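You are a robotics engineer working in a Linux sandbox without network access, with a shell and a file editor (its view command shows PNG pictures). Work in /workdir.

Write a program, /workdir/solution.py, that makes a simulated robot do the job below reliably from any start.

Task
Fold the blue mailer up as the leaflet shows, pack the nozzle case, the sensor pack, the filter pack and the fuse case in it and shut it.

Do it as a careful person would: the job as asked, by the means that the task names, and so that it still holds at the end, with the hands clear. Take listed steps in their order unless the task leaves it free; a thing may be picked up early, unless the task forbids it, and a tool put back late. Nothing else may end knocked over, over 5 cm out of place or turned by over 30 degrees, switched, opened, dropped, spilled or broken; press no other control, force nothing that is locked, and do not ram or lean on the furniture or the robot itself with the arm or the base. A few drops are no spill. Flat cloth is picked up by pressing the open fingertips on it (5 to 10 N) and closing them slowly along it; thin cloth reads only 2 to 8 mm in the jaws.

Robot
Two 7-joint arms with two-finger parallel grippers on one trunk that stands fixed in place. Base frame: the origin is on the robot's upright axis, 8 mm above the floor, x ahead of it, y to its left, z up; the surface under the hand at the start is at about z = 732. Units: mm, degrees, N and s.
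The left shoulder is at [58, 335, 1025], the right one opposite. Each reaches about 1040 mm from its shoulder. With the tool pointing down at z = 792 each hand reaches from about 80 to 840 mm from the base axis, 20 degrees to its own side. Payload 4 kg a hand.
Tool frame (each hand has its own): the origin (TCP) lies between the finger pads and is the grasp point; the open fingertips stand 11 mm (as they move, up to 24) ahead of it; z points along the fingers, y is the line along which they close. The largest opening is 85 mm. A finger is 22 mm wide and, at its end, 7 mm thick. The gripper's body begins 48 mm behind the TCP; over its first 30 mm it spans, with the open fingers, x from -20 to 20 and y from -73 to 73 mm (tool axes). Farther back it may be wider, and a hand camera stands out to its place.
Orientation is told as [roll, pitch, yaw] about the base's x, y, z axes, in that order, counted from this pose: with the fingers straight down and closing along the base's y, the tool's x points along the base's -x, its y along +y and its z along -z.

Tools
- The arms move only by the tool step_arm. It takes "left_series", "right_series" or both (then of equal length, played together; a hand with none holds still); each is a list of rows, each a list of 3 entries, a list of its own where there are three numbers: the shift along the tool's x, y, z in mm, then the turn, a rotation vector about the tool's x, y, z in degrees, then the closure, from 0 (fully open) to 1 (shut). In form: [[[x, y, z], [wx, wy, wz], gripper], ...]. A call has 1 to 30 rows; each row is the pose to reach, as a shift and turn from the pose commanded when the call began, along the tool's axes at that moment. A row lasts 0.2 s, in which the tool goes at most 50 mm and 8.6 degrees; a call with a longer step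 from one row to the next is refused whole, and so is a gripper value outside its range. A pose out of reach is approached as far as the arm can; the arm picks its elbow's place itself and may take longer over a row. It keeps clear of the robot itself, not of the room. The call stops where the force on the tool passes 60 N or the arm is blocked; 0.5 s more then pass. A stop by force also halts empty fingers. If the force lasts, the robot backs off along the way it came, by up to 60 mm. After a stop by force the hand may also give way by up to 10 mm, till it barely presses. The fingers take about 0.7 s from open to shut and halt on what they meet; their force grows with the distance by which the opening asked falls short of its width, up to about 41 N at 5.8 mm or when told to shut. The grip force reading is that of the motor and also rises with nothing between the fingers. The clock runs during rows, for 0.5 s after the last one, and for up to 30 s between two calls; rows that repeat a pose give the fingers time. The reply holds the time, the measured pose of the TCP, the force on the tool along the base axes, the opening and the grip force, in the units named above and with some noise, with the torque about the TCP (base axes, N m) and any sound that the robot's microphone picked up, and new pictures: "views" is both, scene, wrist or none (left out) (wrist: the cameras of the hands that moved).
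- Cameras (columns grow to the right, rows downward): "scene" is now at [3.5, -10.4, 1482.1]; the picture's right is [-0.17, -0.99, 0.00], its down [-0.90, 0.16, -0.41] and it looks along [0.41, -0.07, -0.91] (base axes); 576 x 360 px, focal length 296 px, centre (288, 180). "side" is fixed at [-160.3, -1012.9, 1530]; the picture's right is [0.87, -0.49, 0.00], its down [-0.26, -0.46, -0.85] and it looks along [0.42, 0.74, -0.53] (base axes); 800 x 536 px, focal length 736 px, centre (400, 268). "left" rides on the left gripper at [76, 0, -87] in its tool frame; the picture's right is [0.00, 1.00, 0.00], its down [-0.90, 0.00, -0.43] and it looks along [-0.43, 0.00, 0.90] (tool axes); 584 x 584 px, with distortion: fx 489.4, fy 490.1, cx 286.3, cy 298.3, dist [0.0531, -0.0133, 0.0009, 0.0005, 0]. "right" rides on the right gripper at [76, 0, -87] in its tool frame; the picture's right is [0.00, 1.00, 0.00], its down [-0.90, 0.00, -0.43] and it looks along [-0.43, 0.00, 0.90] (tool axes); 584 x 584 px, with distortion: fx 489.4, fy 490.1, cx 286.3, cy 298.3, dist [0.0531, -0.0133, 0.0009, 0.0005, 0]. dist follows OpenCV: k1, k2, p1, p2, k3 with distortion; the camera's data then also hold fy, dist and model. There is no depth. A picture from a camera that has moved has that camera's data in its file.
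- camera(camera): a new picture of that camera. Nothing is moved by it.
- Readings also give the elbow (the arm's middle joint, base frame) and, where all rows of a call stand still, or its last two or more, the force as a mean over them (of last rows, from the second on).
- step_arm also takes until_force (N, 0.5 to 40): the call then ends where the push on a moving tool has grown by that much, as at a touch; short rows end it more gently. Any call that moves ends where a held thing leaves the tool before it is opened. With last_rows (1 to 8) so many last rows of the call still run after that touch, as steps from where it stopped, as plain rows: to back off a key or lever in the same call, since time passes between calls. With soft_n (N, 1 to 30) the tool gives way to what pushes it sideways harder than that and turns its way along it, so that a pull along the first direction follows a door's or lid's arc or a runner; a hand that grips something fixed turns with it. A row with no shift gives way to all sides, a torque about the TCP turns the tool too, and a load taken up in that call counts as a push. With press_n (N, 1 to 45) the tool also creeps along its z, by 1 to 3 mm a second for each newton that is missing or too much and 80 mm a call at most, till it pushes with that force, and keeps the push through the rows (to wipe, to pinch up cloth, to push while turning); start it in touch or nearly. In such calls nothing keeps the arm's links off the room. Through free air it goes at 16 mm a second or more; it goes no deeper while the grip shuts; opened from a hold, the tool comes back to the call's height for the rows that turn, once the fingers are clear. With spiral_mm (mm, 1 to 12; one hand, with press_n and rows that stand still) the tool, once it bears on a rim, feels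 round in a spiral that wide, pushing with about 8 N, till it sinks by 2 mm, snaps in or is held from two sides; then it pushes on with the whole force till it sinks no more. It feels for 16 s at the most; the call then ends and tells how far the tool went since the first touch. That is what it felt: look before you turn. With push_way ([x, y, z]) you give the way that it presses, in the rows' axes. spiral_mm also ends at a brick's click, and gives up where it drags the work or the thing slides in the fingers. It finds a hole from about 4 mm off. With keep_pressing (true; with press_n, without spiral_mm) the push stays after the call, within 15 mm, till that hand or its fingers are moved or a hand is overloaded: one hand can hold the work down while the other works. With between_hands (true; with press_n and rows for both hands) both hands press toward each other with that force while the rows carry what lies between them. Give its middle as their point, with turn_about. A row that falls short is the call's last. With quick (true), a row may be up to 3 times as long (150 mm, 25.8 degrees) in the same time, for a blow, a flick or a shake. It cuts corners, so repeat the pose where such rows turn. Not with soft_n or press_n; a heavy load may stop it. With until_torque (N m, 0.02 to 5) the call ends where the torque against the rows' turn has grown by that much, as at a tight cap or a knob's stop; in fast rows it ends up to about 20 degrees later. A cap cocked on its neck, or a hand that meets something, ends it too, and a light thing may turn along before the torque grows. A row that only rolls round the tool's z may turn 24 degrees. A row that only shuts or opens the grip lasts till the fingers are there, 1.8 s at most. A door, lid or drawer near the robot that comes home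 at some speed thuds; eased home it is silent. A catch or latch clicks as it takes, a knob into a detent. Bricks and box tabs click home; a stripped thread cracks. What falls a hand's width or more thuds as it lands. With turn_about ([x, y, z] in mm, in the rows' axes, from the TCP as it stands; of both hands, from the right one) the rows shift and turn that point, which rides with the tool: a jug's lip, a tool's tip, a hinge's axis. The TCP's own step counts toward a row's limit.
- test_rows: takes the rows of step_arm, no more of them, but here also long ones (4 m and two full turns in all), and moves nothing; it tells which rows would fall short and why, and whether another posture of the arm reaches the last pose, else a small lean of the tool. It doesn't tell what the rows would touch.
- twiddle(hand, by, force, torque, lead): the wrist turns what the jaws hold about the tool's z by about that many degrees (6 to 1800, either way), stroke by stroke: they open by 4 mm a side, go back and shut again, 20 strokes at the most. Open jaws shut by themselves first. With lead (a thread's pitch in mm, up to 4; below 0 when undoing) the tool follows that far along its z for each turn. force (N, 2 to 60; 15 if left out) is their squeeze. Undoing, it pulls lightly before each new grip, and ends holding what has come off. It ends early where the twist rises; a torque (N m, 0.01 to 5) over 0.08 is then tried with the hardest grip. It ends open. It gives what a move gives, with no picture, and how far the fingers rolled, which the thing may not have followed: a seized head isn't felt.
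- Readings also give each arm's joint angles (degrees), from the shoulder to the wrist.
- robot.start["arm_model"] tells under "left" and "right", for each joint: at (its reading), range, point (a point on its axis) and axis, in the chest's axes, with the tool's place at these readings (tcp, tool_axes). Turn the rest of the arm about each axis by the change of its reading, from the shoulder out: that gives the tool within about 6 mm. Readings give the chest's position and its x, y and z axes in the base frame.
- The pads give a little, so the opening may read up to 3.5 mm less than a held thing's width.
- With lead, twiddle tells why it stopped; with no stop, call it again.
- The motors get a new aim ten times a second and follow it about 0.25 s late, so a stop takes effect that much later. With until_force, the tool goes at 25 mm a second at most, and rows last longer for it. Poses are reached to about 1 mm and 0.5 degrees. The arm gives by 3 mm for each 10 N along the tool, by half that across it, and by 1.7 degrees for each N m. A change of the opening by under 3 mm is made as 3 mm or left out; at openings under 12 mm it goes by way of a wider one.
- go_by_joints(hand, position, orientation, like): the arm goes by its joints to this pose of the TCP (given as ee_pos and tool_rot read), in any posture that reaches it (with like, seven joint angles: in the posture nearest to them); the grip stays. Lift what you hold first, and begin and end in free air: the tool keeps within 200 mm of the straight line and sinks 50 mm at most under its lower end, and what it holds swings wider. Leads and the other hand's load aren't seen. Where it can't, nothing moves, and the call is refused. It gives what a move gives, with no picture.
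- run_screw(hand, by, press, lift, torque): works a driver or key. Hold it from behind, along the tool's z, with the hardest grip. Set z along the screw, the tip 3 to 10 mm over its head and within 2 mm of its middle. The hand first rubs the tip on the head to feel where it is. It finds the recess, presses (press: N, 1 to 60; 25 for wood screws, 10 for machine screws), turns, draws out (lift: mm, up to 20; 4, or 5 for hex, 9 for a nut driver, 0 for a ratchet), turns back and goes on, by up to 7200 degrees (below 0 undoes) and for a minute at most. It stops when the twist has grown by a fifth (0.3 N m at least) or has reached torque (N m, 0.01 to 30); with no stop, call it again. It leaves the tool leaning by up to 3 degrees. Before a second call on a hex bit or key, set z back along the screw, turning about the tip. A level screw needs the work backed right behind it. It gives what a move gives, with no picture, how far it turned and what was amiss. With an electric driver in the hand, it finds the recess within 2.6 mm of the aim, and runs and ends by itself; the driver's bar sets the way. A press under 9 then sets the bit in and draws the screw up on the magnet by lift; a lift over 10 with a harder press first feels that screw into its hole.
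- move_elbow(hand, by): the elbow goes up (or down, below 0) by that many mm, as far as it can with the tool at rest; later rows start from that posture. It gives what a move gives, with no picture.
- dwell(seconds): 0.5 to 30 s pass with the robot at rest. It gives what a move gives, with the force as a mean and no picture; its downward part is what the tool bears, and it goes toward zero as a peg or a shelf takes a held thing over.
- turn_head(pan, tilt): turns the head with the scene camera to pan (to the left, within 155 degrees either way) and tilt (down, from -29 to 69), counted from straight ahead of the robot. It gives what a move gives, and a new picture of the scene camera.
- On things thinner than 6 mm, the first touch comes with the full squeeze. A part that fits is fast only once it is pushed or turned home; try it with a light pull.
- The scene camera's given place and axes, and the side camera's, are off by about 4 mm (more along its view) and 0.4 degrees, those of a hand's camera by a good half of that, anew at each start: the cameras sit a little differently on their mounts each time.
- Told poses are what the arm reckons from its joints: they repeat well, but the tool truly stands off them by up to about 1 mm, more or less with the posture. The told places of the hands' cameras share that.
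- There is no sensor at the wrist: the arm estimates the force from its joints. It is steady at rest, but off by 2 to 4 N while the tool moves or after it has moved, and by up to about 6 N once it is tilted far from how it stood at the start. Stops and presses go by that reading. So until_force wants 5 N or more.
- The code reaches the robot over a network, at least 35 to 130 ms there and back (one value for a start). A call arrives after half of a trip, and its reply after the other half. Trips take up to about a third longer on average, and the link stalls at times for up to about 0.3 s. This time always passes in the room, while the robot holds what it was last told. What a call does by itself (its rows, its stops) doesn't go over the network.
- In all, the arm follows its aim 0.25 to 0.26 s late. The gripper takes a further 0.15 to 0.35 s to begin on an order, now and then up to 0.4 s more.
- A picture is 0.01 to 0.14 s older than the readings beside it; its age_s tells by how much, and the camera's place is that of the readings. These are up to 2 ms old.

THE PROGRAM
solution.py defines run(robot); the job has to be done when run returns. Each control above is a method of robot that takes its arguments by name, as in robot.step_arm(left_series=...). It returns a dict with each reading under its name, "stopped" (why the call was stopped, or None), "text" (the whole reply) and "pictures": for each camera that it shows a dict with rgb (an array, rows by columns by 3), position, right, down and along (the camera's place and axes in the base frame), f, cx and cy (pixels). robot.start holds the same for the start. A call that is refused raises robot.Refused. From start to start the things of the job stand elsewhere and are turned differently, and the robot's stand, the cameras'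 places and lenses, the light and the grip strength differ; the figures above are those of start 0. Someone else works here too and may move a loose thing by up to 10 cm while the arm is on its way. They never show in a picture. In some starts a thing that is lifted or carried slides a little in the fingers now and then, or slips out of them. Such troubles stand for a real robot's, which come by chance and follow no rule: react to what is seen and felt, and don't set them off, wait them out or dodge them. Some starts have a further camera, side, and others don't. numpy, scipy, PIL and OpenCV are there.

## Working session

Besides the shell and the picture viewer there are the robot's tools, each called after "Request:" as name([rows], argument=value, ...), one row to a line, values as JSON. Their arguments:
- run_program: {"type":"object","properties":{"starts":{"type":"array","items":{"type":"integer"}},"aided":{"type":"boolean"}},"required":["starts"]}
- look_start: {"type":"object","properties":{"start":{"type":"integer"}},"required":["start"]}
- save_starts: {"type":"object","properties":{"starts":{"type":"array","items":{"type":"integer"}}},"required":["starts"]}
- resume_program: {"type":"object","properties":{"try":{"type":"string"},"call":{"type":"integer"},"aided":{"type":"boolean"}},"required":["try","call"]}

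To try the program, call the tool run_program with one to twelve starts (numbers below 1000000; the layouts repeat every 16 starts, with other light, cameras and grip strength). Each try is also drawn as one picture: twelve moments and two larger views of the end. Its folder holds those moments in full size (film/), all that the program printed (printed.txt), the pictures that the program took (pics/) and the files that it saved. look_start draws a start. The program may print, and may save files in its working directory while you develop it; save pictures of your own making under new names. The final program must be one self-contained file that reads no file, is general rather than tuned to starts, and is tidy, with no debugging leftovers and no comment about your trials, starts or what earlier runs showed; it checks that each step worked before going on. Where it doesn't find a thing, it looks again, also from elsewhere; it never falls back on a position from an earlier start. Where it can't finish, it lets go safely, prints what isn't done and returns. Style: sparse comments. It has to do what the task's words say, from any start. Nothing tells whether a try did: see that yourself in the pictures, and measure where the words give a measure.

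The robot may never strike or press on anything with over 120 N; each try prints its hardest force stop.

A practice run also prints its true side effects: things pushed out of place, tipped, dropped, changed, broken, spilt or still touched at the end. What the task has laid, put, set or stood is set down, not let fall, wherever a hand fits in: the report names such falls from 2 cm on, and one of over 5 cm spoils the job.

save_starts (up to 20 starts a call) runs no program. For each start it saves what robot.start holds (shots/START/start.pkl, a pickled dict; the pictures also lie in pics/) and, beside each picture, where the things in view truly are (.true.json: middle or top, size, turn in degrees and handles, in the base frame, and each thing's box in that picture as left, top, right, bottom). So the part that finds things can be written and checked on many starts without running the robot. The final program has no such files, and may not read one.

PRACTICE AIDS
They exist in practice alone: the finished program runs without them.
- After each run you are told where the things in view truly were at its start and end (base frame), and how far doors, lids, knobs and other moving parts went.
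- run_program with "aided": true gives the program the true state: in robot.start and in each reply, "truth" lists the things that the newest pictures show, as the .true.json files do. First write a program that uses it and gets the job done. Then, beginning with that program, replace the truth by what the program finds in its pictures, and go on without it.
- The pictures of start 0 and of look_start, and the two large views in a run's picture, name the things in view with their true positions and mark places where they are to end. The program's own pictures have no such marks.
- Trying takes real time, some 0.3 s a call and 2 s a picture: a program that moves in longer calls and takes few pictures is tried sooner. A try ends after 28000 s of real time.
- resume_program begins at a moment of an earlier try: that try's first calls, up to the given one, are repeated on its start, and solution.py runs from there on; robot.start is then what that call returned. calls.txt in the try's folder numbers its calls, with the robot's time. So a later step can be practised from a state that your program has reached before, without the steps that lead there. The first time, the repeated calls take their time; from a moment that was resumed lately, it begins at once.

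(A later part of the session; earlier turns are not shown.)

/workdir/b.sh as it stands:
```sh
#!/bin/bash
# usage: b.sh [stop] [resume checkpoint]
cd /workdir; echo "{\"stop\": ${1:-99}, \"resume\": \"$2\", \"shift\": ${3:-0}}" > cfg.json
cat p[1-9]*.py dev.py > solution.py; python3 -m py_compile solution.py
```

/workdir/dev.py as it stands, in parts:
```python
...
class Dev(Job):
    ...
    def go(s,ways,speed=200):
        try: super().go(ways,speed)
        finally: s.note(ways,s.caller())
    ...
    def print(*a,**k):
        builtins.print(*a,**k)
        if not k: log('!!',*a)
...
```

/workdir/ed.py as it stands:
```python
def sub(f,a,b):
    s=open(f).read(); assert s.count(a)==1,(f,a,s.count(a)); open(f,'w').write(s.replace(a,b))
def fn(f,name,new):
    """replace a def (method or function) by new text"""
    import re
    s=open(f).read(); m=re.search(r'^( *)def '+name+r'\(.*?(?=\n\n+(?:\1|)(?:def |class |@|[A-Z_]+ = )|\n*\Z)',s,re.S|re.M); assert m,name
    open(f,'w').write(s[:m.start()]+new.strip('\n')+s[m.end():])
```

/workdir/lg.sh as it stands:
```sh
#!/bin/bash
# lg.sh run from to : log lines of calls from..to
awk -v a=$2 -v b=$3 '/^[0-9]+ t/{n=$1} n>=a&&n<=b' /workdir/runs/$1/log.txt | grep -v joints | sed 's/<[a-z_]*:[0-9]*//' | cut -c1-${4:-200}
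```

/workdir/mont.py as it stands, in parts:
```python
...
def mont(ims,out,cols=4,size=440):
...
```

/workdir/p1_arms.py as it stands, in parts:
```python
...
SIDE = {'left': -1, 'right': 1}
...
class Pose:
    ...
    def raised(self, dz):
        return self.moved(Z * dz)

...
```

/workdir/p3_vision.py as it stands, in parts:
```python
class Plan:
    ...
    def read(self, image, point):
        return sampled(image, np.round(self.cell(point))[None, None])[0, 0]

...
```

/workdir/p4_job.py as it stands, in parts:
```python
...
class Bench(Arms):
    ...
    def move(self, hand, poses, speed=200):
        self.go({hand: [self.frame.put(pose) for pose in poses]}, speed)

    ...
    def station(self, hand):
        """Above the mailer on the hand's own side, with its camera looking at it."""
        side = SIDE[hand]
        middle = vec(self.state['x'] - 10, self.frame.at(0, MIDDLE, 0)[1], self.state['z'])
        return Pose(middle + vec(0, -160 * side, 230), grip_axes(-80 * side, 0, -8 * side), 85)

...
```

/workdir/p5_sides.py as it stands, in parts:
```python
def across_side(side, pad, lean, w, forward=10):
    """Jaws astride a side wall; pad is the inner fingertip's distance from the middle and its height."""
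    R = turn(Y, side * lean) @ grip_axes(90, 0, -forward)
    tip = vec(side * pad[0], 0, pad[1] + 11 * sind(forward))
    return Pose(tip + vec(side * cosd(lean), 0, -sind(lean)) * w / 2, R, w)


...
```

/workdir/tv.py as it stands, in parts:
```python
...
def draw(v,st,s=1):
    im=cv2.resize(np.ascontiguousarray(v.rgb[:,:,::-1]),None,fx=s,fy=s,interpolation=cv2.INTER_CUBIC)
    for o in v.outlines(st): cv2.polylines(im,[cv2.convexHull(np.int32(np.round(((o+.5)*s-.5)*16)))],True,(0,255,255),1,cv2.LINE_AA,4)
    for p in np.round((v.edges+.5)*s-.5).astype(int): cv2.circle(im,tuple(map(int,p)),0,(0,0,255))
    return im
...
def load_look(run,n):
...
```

```bash
cd /workdir; ./lg.sh 056_start12 243 268 190 | grep -v 'press:\|feel:\|stand_by' | sed 's/L[bf]e=9[0-9] //g; s/R[bf]e=9[0-9] //g'; ./lg.sh 056_start12 311 489 150 | sed 's/ [A-Za-z]*=[-0-9/]*//g'
```

```text
244 t396 hold_side:2 |l -94.5,-1.2,35.0 w9.7 F1,-3,18 M0,-0 y0 back=90 front=91 Li=98 Lo=90 Lt=82 lid=-28
  LOOK 247 437.7,1.5,732.8 -90.5 err 1.5,-0.7,-0.2 0.5 mis 0.049,0.000,0.004 front=93/91 back=91/90 lid=-28/-28 flap=0/1 Lo=92/90 Lt=81/82 Li=98/98 Lfe=95/90 Lbe=94/90 Rfe=95/90 Rbe=91/90 0.
248 t398 lift_side:16 |r 235.5,-1.3,69.7 w0.0 F-0,-1,-0 M2,-1 y1 back=90 front=91 Li=98 Lo=90 Lt=82
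251 t405 lift_side:20 |r 185.2,-1.3,56.0 w0.0 F2,-1,-0 M1,-1 y-0 Li=98 Lo=90 Lt=82 Ri=2 Rt=14
252 t406 lift_side:21 |r 234.8,-1.5,2.5 w0.0 F1,1,-0 M1,-1 y-0 front=91 Li=98 Lo=90 Lt=82 Ri=2 Rt=14
253 t409 lift_side:22 |r 189.0,-1.2,26.8 w0.0 F2,1,-2 M1,-1 y-0 front=91 Li=98 Lo=90 Lt=82 Ri=10 Ro=10 Rt=28
254 t410 lift_side:23 |r 164.9,-1.6,56.6 w0.0 F5,3,-1 M1,0 y-0 Li=98 Lo=90 Lt=82 Ri=12 Ro=32 Rt=33
255 t412 lift_side:24 |r 110.4,-1.7,79.2 w0.0 F3,1,-0 M1,0 y-0 Li=98 Lo=90 Lt=82 Ri=11 Ro=74 Rt=30
256 t414 lift_side:25 |r 74.1,-1.5,70.5 w0.0 F3,-0,2 M1,0 y-0 Li=98 Lo=90 Lt=82 Ri=15 Ro=90 Rt=60
257 t417 roll_side:3 |r 62.8,-1.7,68.2 w0.0 F1,2,1 M1,0 y-0 Li=98 Lo=90 Lt=82 Ri=13 Ro=90 Rt=68
258 t420 roll_side:5 |r 78.1,-1.6,39.0 w46.7 F-1,-0,1 M1,0 y-0 Li=98 Lo=90 Lt=82 Ri=18 Ro=90 Rt=98
259 t424 roll_side:8 |r 98.7,-1.7,19.9 w15.1 F3,-2,9 M2,0 y-0 Li=98 Lo=90 Lt=82 Ri=108 Ro=90 Rt=72
260 t428 roll_side:10 |r 92.8,-1.5,65.6 w0.0 F3,-1,0 M2,0 y-0 Li=98 Lo=90 Lt=82 Ri=103 Ro=90 Rt=76
    >> 261 heard: click, click
261 t429 roll_side:11 |r 91.5,-1.1,59.7 w0.0 F2,-2,13 M2,0 y-0 Li=98 Lo=90 Lt=82 Ri=96 Ro=90 Rt=83
262 t430 roll_side:12 |r 93.4,-1.5,120.7 w0.0 F2,-1,-1 M2,0 y-0 front=91 Li=98 Lo=90 Lt=82 Ri=96 Rt=83
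263 t432 fold_side:12 |l -92.9,-2.9,124.7 w30.5 F2,2,-1 M2,0 y1 Li=97 Lo=90 Lt=82 Ri=96 Ro=90 Rt=83
  LOOK 267 437.4,0.5,732.8 -90.7 err 0.4,0.6,-0.2 0.7 mis 0.052,0.006,0.002 front=93/91 back=90/90 lid=-25/-28 Lo=89/90 Lt=81/82 Li=98/97 Lfe=95/90 Lbe=94/90 Ro=92/90 Rt=34/83 Ri=60/96 Rfe=9
== CHECKPOINT 10 call 268: the left wing is bent
311 t518 pick:5 |l -357.1,-75.9,105.8 w85.0 F2,1,-0 M-1,-0 y1
  SIGHT 312 nozzle case 352,352 -0.2,0.4
313 t519 pick:5 |l -355.3,-74.2,40.2 w85.0 F0,-1,1 M-1,-0 y1
  SIGHT 314 nozzle case 351,352 -0.7,0.3
315 t521 pick:14 |l -355.1,-74.3,5.8 w52.4 F0,1,2 M-1,-0 y1
316 t522 pick:15 |l -355.3,-74.2,5.7 w35.9 F0,-1,0 M-1,-0 y1
318 t530 put_in:7 |l -41.1,1.8,77.2 w35.9 F-0,-1,-2 M-1,-0 y1
  LOOK 321 421.8,-2.9,732.8 -90.6 err -0.9,-0.8,-0.2 0.6 mis 0.038,0.137,0.034
!! held nozzle case [-0.8 -3.6 -6. ] -0.45501332138996986
322 t532 put_in:13 |l -41.3,2.1,16.1 w35.9 F1,-1,1 M-1,-1 y1
323 t533 put_in:14 |l -41.4,2.2,9.0 w35.9 F1,0,1 M-1,-1 y1
324 t536 put_in:16 |l -41.6,2.3,77.2 w41.3 F2,-0,-0 M-4,-2 y-0
325 t538 put_in:21 |l -0.5,-22.2,108.6 w85.0 F0,1,-0 M-4,-2 y-0
!! {'nozzle case': array([-45.,   1.,   3.])}
327 t540 put_in:24 |l -160.7,-41.9,200.0 w85.0 F0,1,-1 M-4,-2 y-0
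329 t548 stand_by:1 |l -159.2,-13.2,229.1 w85.0 F1,1,-1 |r 160.8,-8.5,230.0 w85.0 F1,-2,-1 M-4,-2 y-0
  LOOK 332 420.7,0.6,732.8 -91.1 err -0.4,-0.7,-0.2 0.1 mis 0.029,0.030,0.035
== CHECKPOINT 14 call 333: the sensor pack is packed
334 t554 pick:5 |l -461.7,62.0,105.7 w85.0 F2,-3,-0 M-0,-1 y0
  SIGHT 335 sensor pack 491,457 -0.1,0.5
336 t556 pick:5 |l -457.1,61.3,40.6 w85.0 F1,2,0 M-0,-1 y0
  SIGHT 337 sensor pack 491,457 -0.3,0.9
338 t557 pick:14 |l -457.5,60.9,5.2 w44.0 F1,-2,2 M-0,-1 y0
339 t558 pick:15 |l -457.8,60.8,5.8 w28.1 F-0,-1,-0 M-0,-1 y0
340 t565 put_in:7 |l 42.3,1.1,77.1 w28.1 F1,-1,-1 M-0,-1 y0
  LOOK 343 421.2,1.2,732.8 -91.0 err 0.2,-1.2,-0.2 0.0 mis 0.095,0.217,0.070 
!! Setback: the sensor pack is not in the fingers
344 t568 withdraw:8 |r 165.1,-6.3,229.9 w85.0 F3,-1,0 M0,-1 y0
345 t570 withdraw:8 |l 42.4,1.3,167.6 w44.3 F1,1,-1 M0,-1 y0
347 t579 stand_by:1 |l -159.0,-14.5,229.3 w85.0 F3,-0,-1 |r 161.2,-7.5,229.7 w85.0 F2,-1,-0 M0,-1 y0 
  LOOK 350 420.5,0.8,732.8 -91.1 err -0.2,-0.5,-0.2 0.1 mis 0.041,0.061,0.056
351 t584 pick:5 |l -457.7,61.3,105.3 w85.0 F2,-1,-1 M-0,-1 y0
353 t585 sight:4 |l -456.6,21.1,206.4 w85.0 F-1,3,-1 M-0,-1 y0
  SIGHT 355 sensor pack 588,-276 169.0,-235.2
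    >> 356 left hand out of reach, approached as far as the arm can: row 19 (row 19: the arm would meet the other arm; short by 3.0 mm and 0.0 degrees
356 t590 pick:5 |l 201.8,154.7,113.8 w85.0 F-1,-0,1 M220,-18 y4 TILT23
!! Setback: a pose is out of reach
357 t591 withdraw:8 |r 161.0,-6.8,229.8 w85.0 F1,-1,-0 M221,-17 y4 TILT23
358 t594 withdraw:8 |l 186.6,145.5,182.2 w85.0 F6,8,-17 M227,7 y11 TILT9
359 t598 stand_by:1 |l -157.9,-15.3,227.5 w85.0 F2,1,-0 |r 161.6,-7.4,229.6 w85.0 F2,-1,1 M227,7 y12 TILT8 Lt
  LOOK 362 423.6,-221.9,732.8 -82.8 err 4.0,-1.2,7.8 3.8 mis 0.088,0.055,0.039
363 t601 pick:5 |r 74.9,155.0,104.4 w85.0 F2,-1,0 M4,7 y4 TILT32
365 t602 sight:4 |r 69.0,116.6,205.3 w85.0 F1,-1,-2 M5,2 y5 TILT9
  SIGHT 366 sensor pack 447,-261 -7.7,4.0
367 t604 pick:5 |r 42.1,17.4,106.0 w85.0 F3,-1,0 M5,2 y5 TILT9
369 t605 sight:4 |r 37.4,-21.8,207.0 w85.0 F3,-2,-1 M5,2 y5 TILT9
  SIGHT 370 sensor pack 454,-265 -0.8,-0.3
371 t607 pick:5 |r 48.4,25.2,50.5 w85.0 F3,-5,25 M5,8 y5
373 t608 sight:4 |r 42.6,-15.2,140.5 w85.0 F0,-1,-1 M5,8 y5
  SIGHT 374 sensor pack 458,-265 -0.6,-0.2
375 t611 pick:14 |r 48.2,29.0,13.3 w45.1 F2,-6,19 M6,10 y6
376 t612 pick:15 |r 47.6,27.3,5.9 w28.1 F3,-1,-0 M6,11 y6 TILT1
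378 t620 put_in:7 |r 41.9,2.9,78.1 w28.1 F2,-3,-1 M124,-17 y11 TILT7
  LOOK 381 424.5,-348.3,732.8 -73.1 err -2.0,-2.0,6.8 1.1 mis 0.096,0.005,0.166
!! held sensor pack [-1.  -1.1 -6. ] -9.744288702420263
382 t624 put_in:13 |r 41.7,3.0,16.9 w28.1 F1,-1,-1 M2,-1 y-1
383 t624 put_in:14 |r 41.9,3.0,9.2 w28.1 F1,-2,-0 M2,-1 y-1
384 t627 put_in:16 |r 42.3,3.3,77.7 w33.5 F1,-1,-0 M2,-1 y-1
385 t629 put_in:19 |r 3.6,2.1,8.6 w0.0 F1,-1,-1 M2,-1 y-1
386 t633 put_in:20 |r 4.1,2.9,78.9 w45.1 F1,-1,-0 M3,-2 y-1
387 t634 put_in:21 |r 0.8,-20.6,109.7 w85.0 F-0,-0,0 M3,-2 y-1
!! {'nozzle case': array([-57.,  24.,   3.]), 'sensor pack': array([61., -1.,  3.])}
389 t636 put_in:24 |r 160.6,-40.4,200.0 w85.0 F0,-1,-0 M3,-2 y-1
391 t646 stand_by:1 |l -171.7,41.4,230.5 w85.0 F3,1,-0 |r 135.4,-51.9,230.2 w85.0 F1,-1,-1 M3,-2 y-1
  LOOK 394 426.6,-352.1,732.8 -74.5 err -0.8,-2.4,-0.2 0.5 mis 0.023,0.039,0.049
== CHECKPOINT 15 call 395: the filter pack is packed
396 t652 pick:5 |r -96.5,-80.3,105.9 w85.0 F1,-0,1 M-1,-2 y0
  SIGHT 397 filter pack 304,-295 -0.4,0.1
398 t653 pick:5 |r -86.8,-103.8,105.9 w85.0 F1,-0,-0 M-1,-2 y0
  SIGHT 399 filter pack 303,-295 -0.7,0.2
400 t655 pick:5 |r -82.5,-100.0,52.0 w85.0 F12,-1,28 M-1,-2 y0 TILT3
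  SIGHT 401 filter pack 304,-295 -0.4,-0.3
402 t657 pick:14 |r -86.3,-103.0,11.1 w78.0 F3,1,6 M-9,-9 y-8 TILT52
403 t658 pick:15 |r -87.7,-105.2,8.3 w55.6 F1,-1,3 M-5,5 y-11 TILT39
404 t664 put_in:7 |r 4.0,2.5,77.8 w52.9 F1,-2,0 M10,43 y0
  LOOK 407 472.0,-351.4,732.8 -74.7 err -1.6,-0.6,-0.2 0.7 mis 0.008,0.030,0.054
!! Setback: the filter pack is not in the fingers
408 t666 withdraw:8 |l -188.6,-8.7,230.9 w85.0 F-1,0,0 M-2,-1 y1
409 t669 withdraw:8 |r -6.9,-41.1,168.3 w52.9 F0,-0,-1 M-2,-1 y1
411 t678 stand_by:1 |l -171.6,36.2,231.2 w85.0 F2,-1,-1 |r 138.5,-47.4,229.5 w84.8 F1,-0,-2 M-2,-1 y1 Ro
  LOOK 414 472.6,-349.5,732.8 -74.8 err 0.1,-1.7,-0.2 0.8 mis 0.008,0.039,0.049
415 t682 pick:5 |r -96.2,-149.8,105.9 w84.8 F1,-2,-1 M0,-2 y1
  SIGHT 416 filter pack 307,-296 -0.6,-0.3
417 t684 pick:5 |r -94.6,-147.0,41.2 w84.8 F1,-1,0 M0,-2 y1
  SIGHT 418 filter pack 308,-297 -0.4,-1.4
419 t685 pick:14 |r -92.9,-147.0,6.8 w72.9 F2,0,-1 M0,-2 y1
420 t686 pick:15 |r -93.0,-146.2,7.2 w55.6 F1,-1,-0 M0,-2 y1
421 t693 put_in:7 |r 3.9,2.6,78.3 w55.6 F-0,-2,0 M5,21 y9
  LOOK 424 494.5,-348.6,732.8 -66.1 err 0.2,-0.6,-0.2 0.1 mis 0.005,0.066,0.074
!! held filter pack [-0.7 -3.  -6. ] -9.37378488259526
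425 t695 put_in:13 |r 4.0,25.2,16.9 w55.6 F2,-3,-2 M0,-1 y0
426 t696 put_in:14 |r 4.3,24.8,10.0 w55.6 F2,-3,3 M0,-1 y0
427 t698 put_in:16 |r 4.2,2.9,77.4 w61.3 F1,-1,-0 M0,-1 y0
428 t700 put_in:21 |r 0.2,-20.6,109.4 w85.0 F2,-1,-1 M0,-1 y0
!! {'filter pack': array([ 4., 24.,  3.])}
430 t702 put_in:24 |r 160.4,-40.2,199.1 w85.0 F1,-2,-2 M0,-1 y0
432 t711 stand_by:1 |l -171.1,65.2,230.7 w85.0 F1,-3,0 |r 122.1,-64.6,229.4 w85.0 F1,-1,-0 M0,-1 y0
  LOOK 435 494.6,-349.1,732.8 -66.3 err -0.3,-0.5,-0.2 0.3 mis 0.011,0.022,0.042
== CHECKPOINT 16 call 436: the fuse case is packed
437 t718 pick:5 |r 2.4,-78.3,105.7 w85.0 F2,-1,-0 M-0,-0 y0
  SIGHT 438 fuse case 452,-488 -0.2,-1.1
439 t720 pick:5 |r 110.4,-95.8,104.9 w85.0 F2,1,0 M-0,-0 y0
  SIGHT 440 fuse case 452,-487 0.2,-0.4
441 t721 pick:5 |r 109.2,-95.4,40.7 w85.0 F2,-1,0 M-0,-0 y0
  SIGHT 442 fuse case 452,-488 0.3,-0.9
443 t723 pick:14 |r 110.1,-95.2,5.2 w70.5 F1,0,-0 M-0,-0 y0
444 t724 pick:15 |r 110.4,-95.7,6.1 w54.0 F1,-2,-1 M-0,-0 y0
    >> 445 right hand out of reach, approached as far as the arm can: row 17 (row 17: joint 7 at its end (1 is at the shoulder); short by 7.0 mm and 1
445 t728 put_in:7 |r 200.2,-22.0,47.4 w54.0 F1,-1,-1 M-0,-0 y0
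!! Setback: a pose is out of reach
446 t730 withdraw:8 |l -172.1,64.5,231.1 w85.0 F2,-0,-2 M-0,-0 y0
    >> 447 right hand out of reach, approached as far as the arm can: row 9 (row 9: joint 7 at its end (1 is at the shoulder); short by 9.0 mm and 1.0
447 t732 withdraw:8 |r 200.9,-23.9,112.9 w69.9 F1,0,-1 M-0,-0 y0
    >> 448 right hand out of reach, approached as far as the arm can: row 9 (row 9: joint 6, 7 at its end (1 is at the shoulder); short by 15.0 mm and
448 t734 withdraw:8 |r 199.0,-24.2,173.1 w69.9 F1,-1,0 M-0,-0 y0
    >> 449 right hand out of reach, approached as far as the arm can: row 7 (row 7: joint 6, 7 at its end (1 is at the shoulder); short by 15.0 mm and
449 t736 withdraw:8 |r 196.6,-24.4,200.6 w69.9 F0,-0,-2 M-0,-0 y0
451 t746 stand_by:1 |l -171.4,64.2,231.1 w85.0 F1,0,-2 |r 121.8,-64.5,229.1 w85.0 F3,-0,-1 M-0,-0 y0
  LOOK 454 494.5,-349.0,732.8 -66.3 err -0.2,-0.4,-0.2 0.3 mis 0.011,0.025,0.042
455 t751 pick:5 |r 110.3,-94.2,105.0 w85.0 F0,-0,2 M-0,-0 y0
457 t753 sight:4 |r 93.5,-130.9,205.8 w85.0 F2,-2,-1 M-0,-0 y0
  SIGHT 458 fuse case 552,-546 -0.4,0.4
459 t755 pick:5 |r 203.3,-25.9,105.3 w85.0 F0,-1,0 M-0,-0 y0
  SIGHT 460 fuse case 552,-546 -0.3,0.0
461 t756 pick:5 |r 203.9,-26.7,40.9 w85.0 F1,-1,1 M-0,-0 y0
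  SIGHT 462 fuse case 551,-547 -0.8,-0.5
463 t758 pick:14 |r 204.9,-27.7,6.1 w69.9 F2,-2,1 M-0,-0 y0
464 t759 pick:15 |r 204.4,-27.5,6.7 w54.0 F1,-1,-1 M-0,-0 y0
466 t767 put_in:7 |r 4.3,-16.2,77.5 w54.0 F2,-1,-1 M-0,-0 y0
  LOOK 469 494.3,-349.4,732.8 -66.3 err -0.5,-0.1,-0.2 0.3 mis 0.046,0.064,0.205
!! Setback: the fuse case is not in the fingers
470 t770 withdraw:8 |l -171.8,64.7,231.1 w85.0 F1,-1,-2 M-0,-0 y0
471 t772 withdraw:8 |r 3.4,-16.1,167.1 w69.9 F1,-1,-2 M-0,-0 y0
473 t781 stand_by:1 |l -171.7,64.7,231.1 w85.0 F-0,-1,-1 |r 121.9,-64.6,229.5 w85.0 F0,0,-2 M-0,-0 y0 Ro
  LOOK 476 494.4,-348.8,732.8 -66.3 err 0.1,-0.5,-0.2 0.3 mis 0.028,0.046,0.069
477 t786 pick:5 |r 203.9,-27.1,106.4 w85.0 F2,-2,-1 M0,-0 y0
479 t787 sight:4 |r 187.5,-64.1,206.4 w85.0 F-1,-1,-2 M0,-0 y0
!! Setback: the fuse case is not in sight
483 t789 withdraw:8 |l -171.3,64.1,231.0 w85.0 F2,-3,-1 M0,-0 y0
484 t791 withdraw:8 |r 187.8,-64.1,230.4 w85.0 F1,-0,-1 M0,-0 y0
485 t795 stand_by:1 |l -171.4,64.3,230.8 w85.0 F1,-0,-0 |r 121.4,-64.4,229.6 w85.0 F1,-0,-1 M0,-0 y0
  LOOK 488 494.4,-349.2,732.8 -66.3 err -0.3,-0.3,-0.2 0.3 mis 0.029,0.043,0.068
!! FAILED the fuse case is packed
!! tries 0:1@30 1:3@51 2:6@112 3:1@135 4:1@159 5:1@168 6:1@189 7:1@210 8:1@243 9:1@268 10:1@280 11:1@292 12:1@310 13:1@333 14:3@395 15:2@436 16:3@489
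```

```bash
cd /workdir && grep -v LOOK runs/056_start12/log.txt | grep -o '^[0-9]* t[0-9]* [a-z_]*\|TILT[0-9]*\| Rt=[0-9]*\| Ri=[0-9]*\| Lt=[0-9]*\|heard.*' | tr '\n' ' ' | sed 's/ \([0-9]* t[0-9]\)/\n\1/g' | awk '$1>=350 && /Rt|heard/' | awk '{k=""; for(i=4;i<=NF;i++) if($i!~/Lt/) k=k" "$i; if(k!=p) print; p=k}' | head -30; python3 - <<'E'
exec(open('tv.py').read())
ims=[]
V,b,a,T=load_look('056_start12',267)
v=V[0]
ims=[draw(v,a,2)[100:684,280:864], cv2.resize(np.uint8(np.dstack([v.card,v.card*0,v.table])*255),None,fx=2,fy=2)[100:684,280:864]]
for r,n,k in (('056_start12',343,1),('056_start12',469,2),('056_start12',321,1),('056_start13',351,2)):
    try: V,b,a,T=load_look(r,n); ims.append(np.ascontiguousarray(V[k].rgb[:,:,::-1]))
    except Exception as e: print(e, os.listdir('runs/%s/looks'%r))
mont(ims,'v/a.png',3,500)
E
```

```text
351 t584 pick  Ri=96  Rt=83
356 t590 pick TILT23  Lt=82  Rt=83
363 t601 pick TILT32  Ri=96  Rt=83
365 t602 sight TILT9  Ri=96  Rt=83
371 t607 pick  Ri=86  Rt=95
373 t608 sight  Ri=86  Rt=94
375 t611 pick  Ri=85  Rt=95
376 t612 pick TILT1  Ri=86  Rt=94
382 t624 put_in  Ri=86  Rt=93
402 t657 pick TILT52  Lt=82  Rt=93
404 t664 put_in  Lt=82  Ri=86  Rt=93
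409 t669 withdraw  Lt=82  Rt=93
411 t678 stand_by  Lt=82  Ri=86  Rt=93
484 t791 withdraw  Lt=82  Rt=93
485 t795 stand_by  Lt=82  Ri=86  Rt=93 
[Errno 2] No such file or directory: 'runs/056_start13/looks/351.pkl' ['076.pkl', '138.pkl', '121.pkl', '282.pkl', '304.pkl', '159.pkl', '271.pkl', '098.pkl', '151.pkl', '392.pkl', '372.pkl', '383.pkl', '262.pkl', '242.pkl', '205.pkl', '172.pkl', '130.pkl', '329.pkl', '293.pkl', '065.pkl', '028.pkl', '340.pkl', '106.pkl', '230.pkl', '183.pkl', '418.pkl', '359.pkl', '317.pkl', '254.pkl', '352.pkl', '210.pkl', '084.pkl']
```

View /workdir/v/a.png

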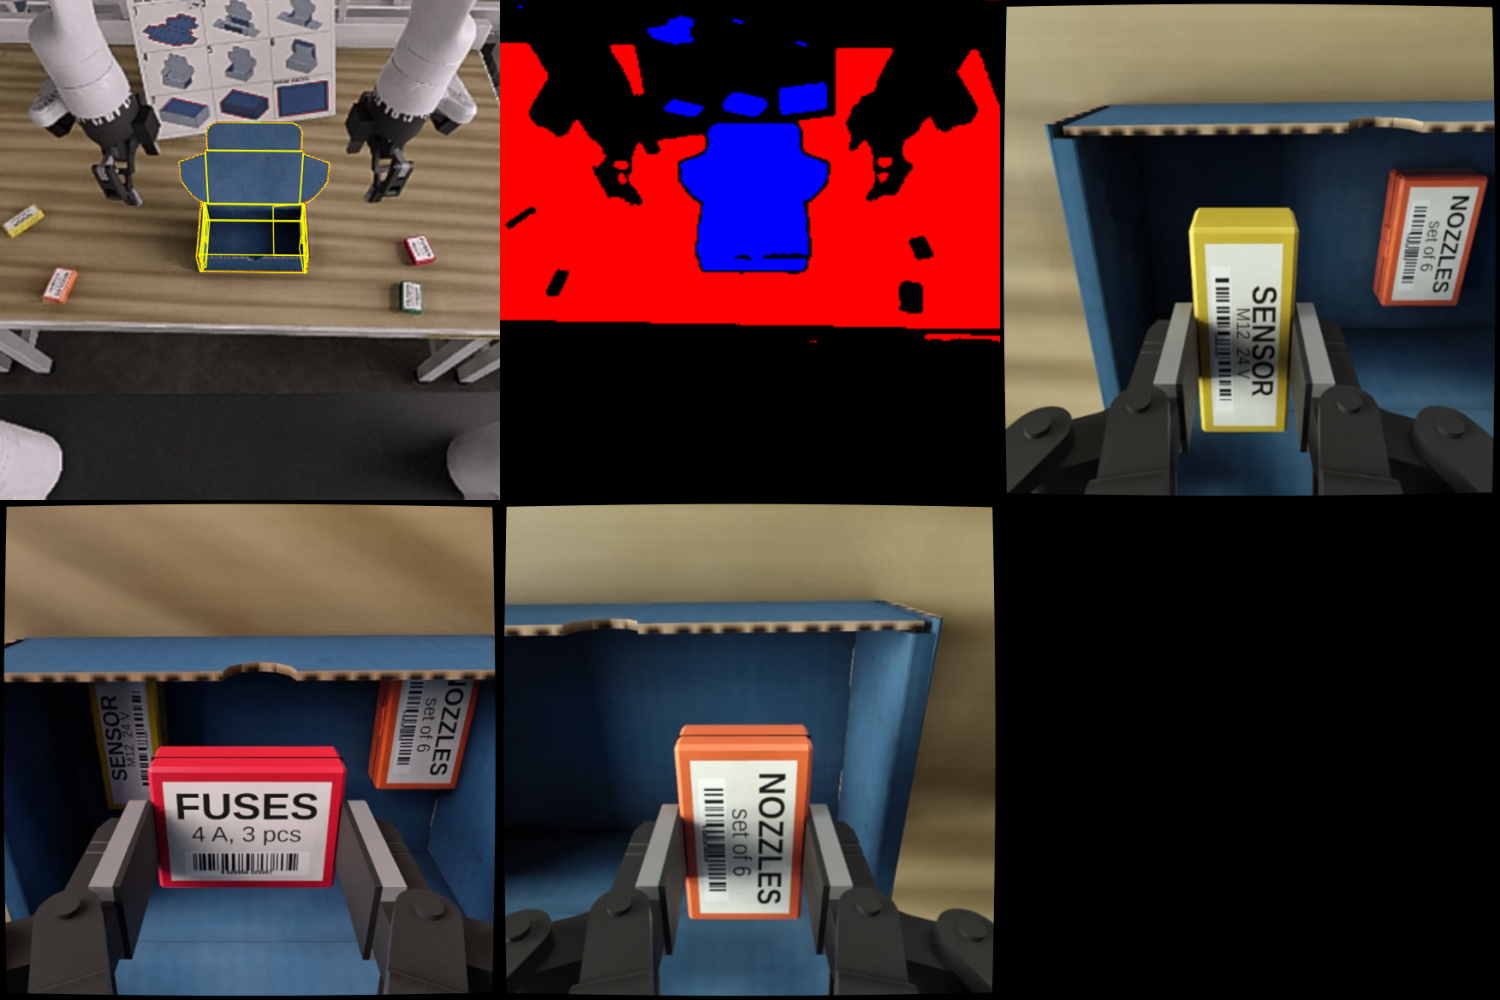

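```bash
cd /workdir && python3 - <<'E'
from ed import *
sub('dev.py',"    done=[]\n","    if os.path.exists('/workdir/exp.py'): exec(open('/workdir/exp.py').read(),{**globals(),'job':job,'s':job}); return\n    done=[]\n")
E
cat > exp.py <<'E'
for hand,x,lean in (('left',93,0),('right',91,-8)):
    side=SIDE[hand]
    strip=across_side(side,(x,61),lean,0,0)
    s.move(hand,[strip.raised(60),strip.raised(5)])
    for d in (3,6,9,12,15): s.move(hand,[strip.raised(-d)],25)
    s.move(hand,[strip.raised(60)])
    s.go({hand:[s.station(hand)]})
E
./b.sh 99 runs/056_start13/cp10.pkl; ./lg.sh 056_start13 384 420 200 | grep -v 'press:\|feel:\|stand_by' | sed 's/[LR][bf]e=[0-9/]* //g; s/[LR][oti]=[0-9/]* //g'
```

```text
385 t648 hold:1 |l -102.6,-5.8,138.3 w59.9 F-2,1,0 M-1,1 y-0 front=90 Lw=90 lid=-24 Rw=90 flap=51
  LOOK 392 423.2,-9.7,736.3 -88.9 err -0.7,0.8,0.3 -0.1 mis 0.080,0.022,0.075 front=93/90 back=90/90 lid=-25/-24 flap=59/51 Lw=94/90 Ri
393 t657 shut:3 |r 0.8,129.2,198.4 w0.0 F-1,0,2 M-1,1 y-0 back=90 front=90 Lw=90 lid=-24 flap=51
394 t659 shut:7 |r 0.4,103.6,198.3 w0.0 F-1,2,1 M-1,1 y-0 back=90 front=90 Lw=90 lid=-24 flap=51
395 t660 shut:7 |r 0.6,80.0,198.2 w0.0 F-2,2,2 M-1,1 y-0 back=90 front=90 Lw=90 lid=-18 flap=52
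396 t660 shut:7 |r 0.1,50.5,192.4 w0.0 F-2,3,2 M-1,1 y-0 front=90 Lw=90 lid=-8 Rw=90 flap=63
397 t661 shut:7 |r 0.2,25.0,181.2 w0.0 F-1,3,3 M-1,1 y-0 front=90 Lw=90 lid=2 Rw=90 flap=72
398 t662 shut:7 |r 0.3,3.8,167.9 w0.0 F-1,1,4 M-1,1 y-0 front=90 Lw=90 lid=12 Rw=90 flap=77
399 t663 shut:7 |r 0.0,-14.0,157.2 w0.0 F1,1,5 M-1,1 y-0 front=90 Lw=90 lid=21 Rw=90 flap=79
400 t664 shut:7 |r -0.0,-28.7,140.8 w0.0 F-0,-0,7 M-1,1 y-0 front=90 Lw=90 lid=31 Rw=90 flap=90
401 t665 shut:7 |r 0.3,-40.8,124.3 w0.0 F-1,-2,6 M-1,1 y-0 front=90 Lw=90 lid=41 Rw=90 flap=96
402 t666 shut:7 |r -0.3,-49.5,106.3 w0.0 F-0,-2,7 M-1,1 y-0 front=90 Lw=90 lid=51 Rw=90 flap=102
403 t667 shut:7 |r -0.0,-53.5,91.3 w0.0 F-1,-4,6 M-1,1 y-0 front=90 Lw=90 lid=60 Rw=90 flap=105
404 t668 shut:7 |r 0.1,-57.3,81.0 w0.0 F-2,-4,5 M-1,1 y-0 front=90 Lw=90 lid=66 Rw=90 flap=103
405 t668 shut:7 |r 0.1,-59.8,70.1 w0.0 F-2,-2,4 M-1,1 y-0 front=90 Lw=90 lid=72 Rw=90 flap=101
406 t669 shut:7 |r 0.6,-61.6,60.6 w0.0 F-1,2,2 M-1,1 y-0 front=90 Lw=90 lid=73 Rw=90 flap=101
407 t671 shut:9 |r -0.1,-35.9,105.0 w0.0 F-0,-0,2 M-1,1 y-0 front=90 Lw=90 lid=72 Rw=90 flap=101
408 t672 shut:11 |r 0.3,-35.3,79.7 w0.0 F-1,1,4 M-1,1 y-0 front=90 Lw=90 lid=80 Rw=90 flap=98
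409 t673 shut:11 |r 0.2,-35.1,69.9 w0.0 F-1,0,4 M-1,1 y-0 front=90 Lw=90 lid=85 Rw=90 flap=94
410 t674 shut:11 |r 0.2,-35.5,63.3 w0.0 F-1,-0,4 M-1,1 y-0 front=90 Lw=90 lid=89 flap=91
411 t675 shut:11 |r 0.1,-35.8,57.5 w0.0 F-1,1,5 M-1,1 y-0 front=90 Lw=90 lid=92 flap=88
412 t676 shut:11 |r -0.2,-36.3,56.3 w0.0 F1,-3,13 M-1,1 y-0 front=90 Lw=90 lid=92 flap=88
413 t677 shut:12 |r 0.9,-35.8,159.7 w0.0 F-2,1,0 M-1,1 y-0 back=91 front=90 Lw=90 lid=92 flap=88
414 t678 shut:13 |l -102.9,-5.4,120.9 w85.0 F-2,1,-3 M0,2 y-0 back=91 front=90 Lw=90 lid=92 flap=88
  LOOK 418 423.7,-11.3,736.3 -88.8 err -1.3,1.3,0.3 -0.2 mis 0.002,0.000,0.004 front=92/90 back=91/91 lid=90/92 flap=90/88 Lw=94/90 Ri=
!! tries 0:1@29 1:3@55 2:2@77 3:1@99 4:1@122 5:1@131 6:1@152 7:1@173 8:1@206 9:1@231 10:1@243 11:1@255 12:1@272 13:1@294 14:1@318 15:1@341 16:2@384 17:1@419
```

Request:
resume_program(try="056_start13", call=231, aided=true)

```text
start 13: the program ran to its end; ended at 411 s after 16 calls; force stops 0; side effects: none; picture: runs/057_start13/film.png
truly, at the start (base frame, mm): blue mailer middle [507.0, 91.0, 738.0], turned -179.0 degrees; nozzle case middle [687.0, 251.0, 745.0], turned -117.0 degrees; blue mailer inside top [507.0, 87.0, 740.0], turned -179.0 degrees; sensor pack middle [491.0, 280.0, 745.0], turned -47.0 degrees; filter pack middle [645.0, -293.0, 745.0], turned -80.0 degrees; fuse case middle [362.0, -270.0, 745.0], turned 20.0 degrees; blue mailer tuck flap middle [512.0, -157.0, 738.0], turned to -0.0 degrees (shut 90.0, open 0.0); blue mailer lid middle [510.0, -77.0, 738.0], turned to -0.0 degrees (shut 90.0, open 0.0); blue mailer right lid wing middle [402.0, -80.0, 738.0], turned to 0.0 degrees (shut 90.0, open 0.0); blue mailer left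 lid wing middle [618.0, -76.0, 738.0], turned to 0.0 degrees (shut 90.0, open 0.0); blue mailer front wall middle [505.0, 176.0, 738.0], turned to 0.0 degrees (shut 90.0, open 0.0); blue mailer back wall middle [508.0, 6.0, 738.0], turned to -0.0 degrees (shut 90.0, open 0.0); blue mailer right front ear middle [385.0, 173.0, 738.0], turned to -0.0 degrees (shut 90.0, open 0.0); blue mailer right back ear middle [389.0, 5.0, 738.0], turned to 0.0 degrees (shut 90.0, open 0.0); blue mailer left front ear middle [625.0, 178.0, 738.0], turned to -0.0 degrees (shut 90.0, open 0.0); blue mailer left back ear middle [628.0, 10.0, 738.0], turned to 0.0 degrees (shut 90.0, open 0.0)
truly, at the end (base frame, mm): blue mailer middle [440.0, 0.0, 738.0], turned -90.0 degrees; nozzle case middle [687.0, 251.0, 745.0], turned -117.0 degrees; blue mailer inside top [444.0, 0.0, 740.0], turned -90.0 degrees; sensor pack middle [496.0, 319.0, 745.0], turned -47.0 degrees; filter pack middle [645.0, -293.0, 745.0], turned -80.0 degrees; fuse case middle [381.0, -288.0, 745.0], turned 20.0 degrees; blue mailer left lid wing middle [522.0, 108.0, 845.0], turned to 0.1 degrees (shut 90.0, open 0.0); blue mailer right lid wing middle [523.0, -108.0, 845.0], turned to 0.1 degrees (shut 90.0, open 0.0); blue mailer left wall top middle [439.0, 95.0, 795.0], turned to 92.9 degrees (shut 90.0, open 0.0); blue mailer right wall top middle [440.0, -96.0, 795.0], turned to 92.7 degrees (shut 90.0, open 0.0); blue mailer tuck flap middle [559.0, 0.0, 915.0], turned to 1.0 degrees (shut 90.0, open 0.0); blue mailer left outer wall middle [439.0, 98.0, 767.0], turned to 89.5 degrees (shut 90.0, open 0.0); blue mailer right outer wall middle [440.0, -99.0, 767.0], turned to 89.5 degrees (shut 90.0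, open 0.0); blue mailer left inner wall middle [439.0, 91.0, 767.0], turned to 86.4 degrees (shut 90.0, open 0.0); blue mailer right inner wall middle [440.0, -92.0, 767.0], turned to 86.6 degrees (shut 90.0, open 0.0); blue mailer left front ear middle [408.0, 95.0, 765.0], turned to 89.5 degrees (shut 90.0, open 0.0)
truly, parts that move: blue mailer tuck flap turns from 90 (shut) to 0 (open) degrees: -0 at the start, -0 to 6.1 on the way, 1 at the end; blue mailer lid turns from 90 (shut) to 0 (open) degrees: -0 at the start, -53.6 to 22.5 on the way, -27.2 at the end; blue mailer right lid wing turns from 90 (shut) to 0 (open) degrees: 0 at the start, 0 to 0.1 on the way, 0.1 at the end; blue mailer left lid wing turns from 90 (shut) to 0 (open) degrees: 0 at the start, 0 to 0.1 on the way, 0.1 at the end; blue mailer front wall turns from 90 (shut) to 0 (open) degrees: 0 at the start, 0 to 141.8 on the way, 90.7 at the end; blue mailer back wall turns from 90 (shut) to 0 (open) degrees: -0 at the start, -0 to 145.8 on the way, 89.3 at the end; blue mailer right front ear turns from 90 (shut) to 0 (open) degrees: -0 at the start, -14.6 to 162.5 on the way, 89.5 at the end; blue mailer right back ear turns from 90 (shut) to 0 (open) degrees: 0 at the start, -26 to 161.3 on the way, 89.5 at the end
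```

```bash
cd /workdir && rm exp.py; ./lg.sh 057_start13 0 420 200 | sed 's/[LR][bf]e=[0-9/]* *//g; s/[LR][o]=[0-9/]* //g'
```

```text
232 t391 <module>:3 |l -92.4,-0.2,65.8 w0.0 F-1,0,-0 M-0,1 y-0 back=89 front=91 Li=98 Lt=82 lid=-27
233 t392 <module>:4 |l -92.3,-0.1,60.7 w0.0 F-2,-0,5 M-0,1 y-0 back=89 front=91 Li=97 Lt=82 lid=-27
234 t393 <module>:4 |l -91.4,-0.5,60.4 w0.0 F-2,-2,10 M-0,1 y-0 back=89 front=91 Li=97 Lt=82 lid=-27
235 t394 <module>:4 |l -91.1,-0.2,59.9 w0.0 F-3,-3,15 M-0,1 y-0 back=89 front=91 Li=93 Lt=87 lid=-27
236 t394 <module>:4 |l -91.2,-0.2,59.3 w0.0 F-2,-4,20 M-0,1 y-0 back=89 front=91 Li=86 Lt=94 lid=-27
237 t395 <module>:4 |l -91.2,-0.2,59.2 w0.0 F-3,-5,26 M-0,1 y-0 back=89 front=91 Li=86 Lt=94 lid=-27
238 t396 <module>:5 |l -93.0,-0.4,121.2 w0.0 F-2,1,-2 M-1,1 y-0 back=89 front=91 Li=86 Lt=93 lid=-27 flap=1
239 t399 <module>:6 |l -159.8,-9.9,230.5 w85.0 F-0,1,-1 M-1,1 y-0 Li=86 Lt=93 Ri=97 Rt=82 flap=1
240 t403 <module>:3 |r 91.1,0.3,66.2 w0.0 F-1,1,2 M-1,1 y-0 back=89 front=91 lid=-27 Ri=97 Rt=82
241 t404 <module>:4 |r 91.1,0.4,60.6 w0.0 F-1,0,7 M-1,1 y-0 back=89 front=91 lid=-27 Ri=97 Rt=82
242 t405 <module>:4 |r 90.4,0.3,60.3 w0.0 F-2,-1,12 M-1,1 y-0 back=89 front=91 lid=-27 Ri=97 Rt=82
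243 t406 <module>:4 |r 90.0,0.6,59.6 w0.0 F-1,-2,17 M-1,1 y-0 back=89 front=91 lid=-27 Ri=92 Rt=87
244 t406 <module>:4 |r 89.8,0.7,58.9 w0.0 F-1,-3,21 M-1,1 y-0 back=89 front=91 lid=-27 Ri=86 Rt=94
245 t407 <module>:4 |r 89.9,0.7,58.8 w0.0 F1,-4,27 M-1,1 y-0 back=89 front=91 lid=-27 Ri=86 Rt=94
246 t408 <module>:5 |r 90.9,0.4,121.3 w0.0 F-0,2,1 M-1,1 y-0 back=89 front=91 lid=-27 Ri=87 Rt=93 flap=1
247 t411 <module>:6 |r 160.0,-10.8,230.5 w85.0 F-2,1,-1 M-1,1 y-0 Li=86 Lt=93 Ri=87 Rt=93 flap=1
```

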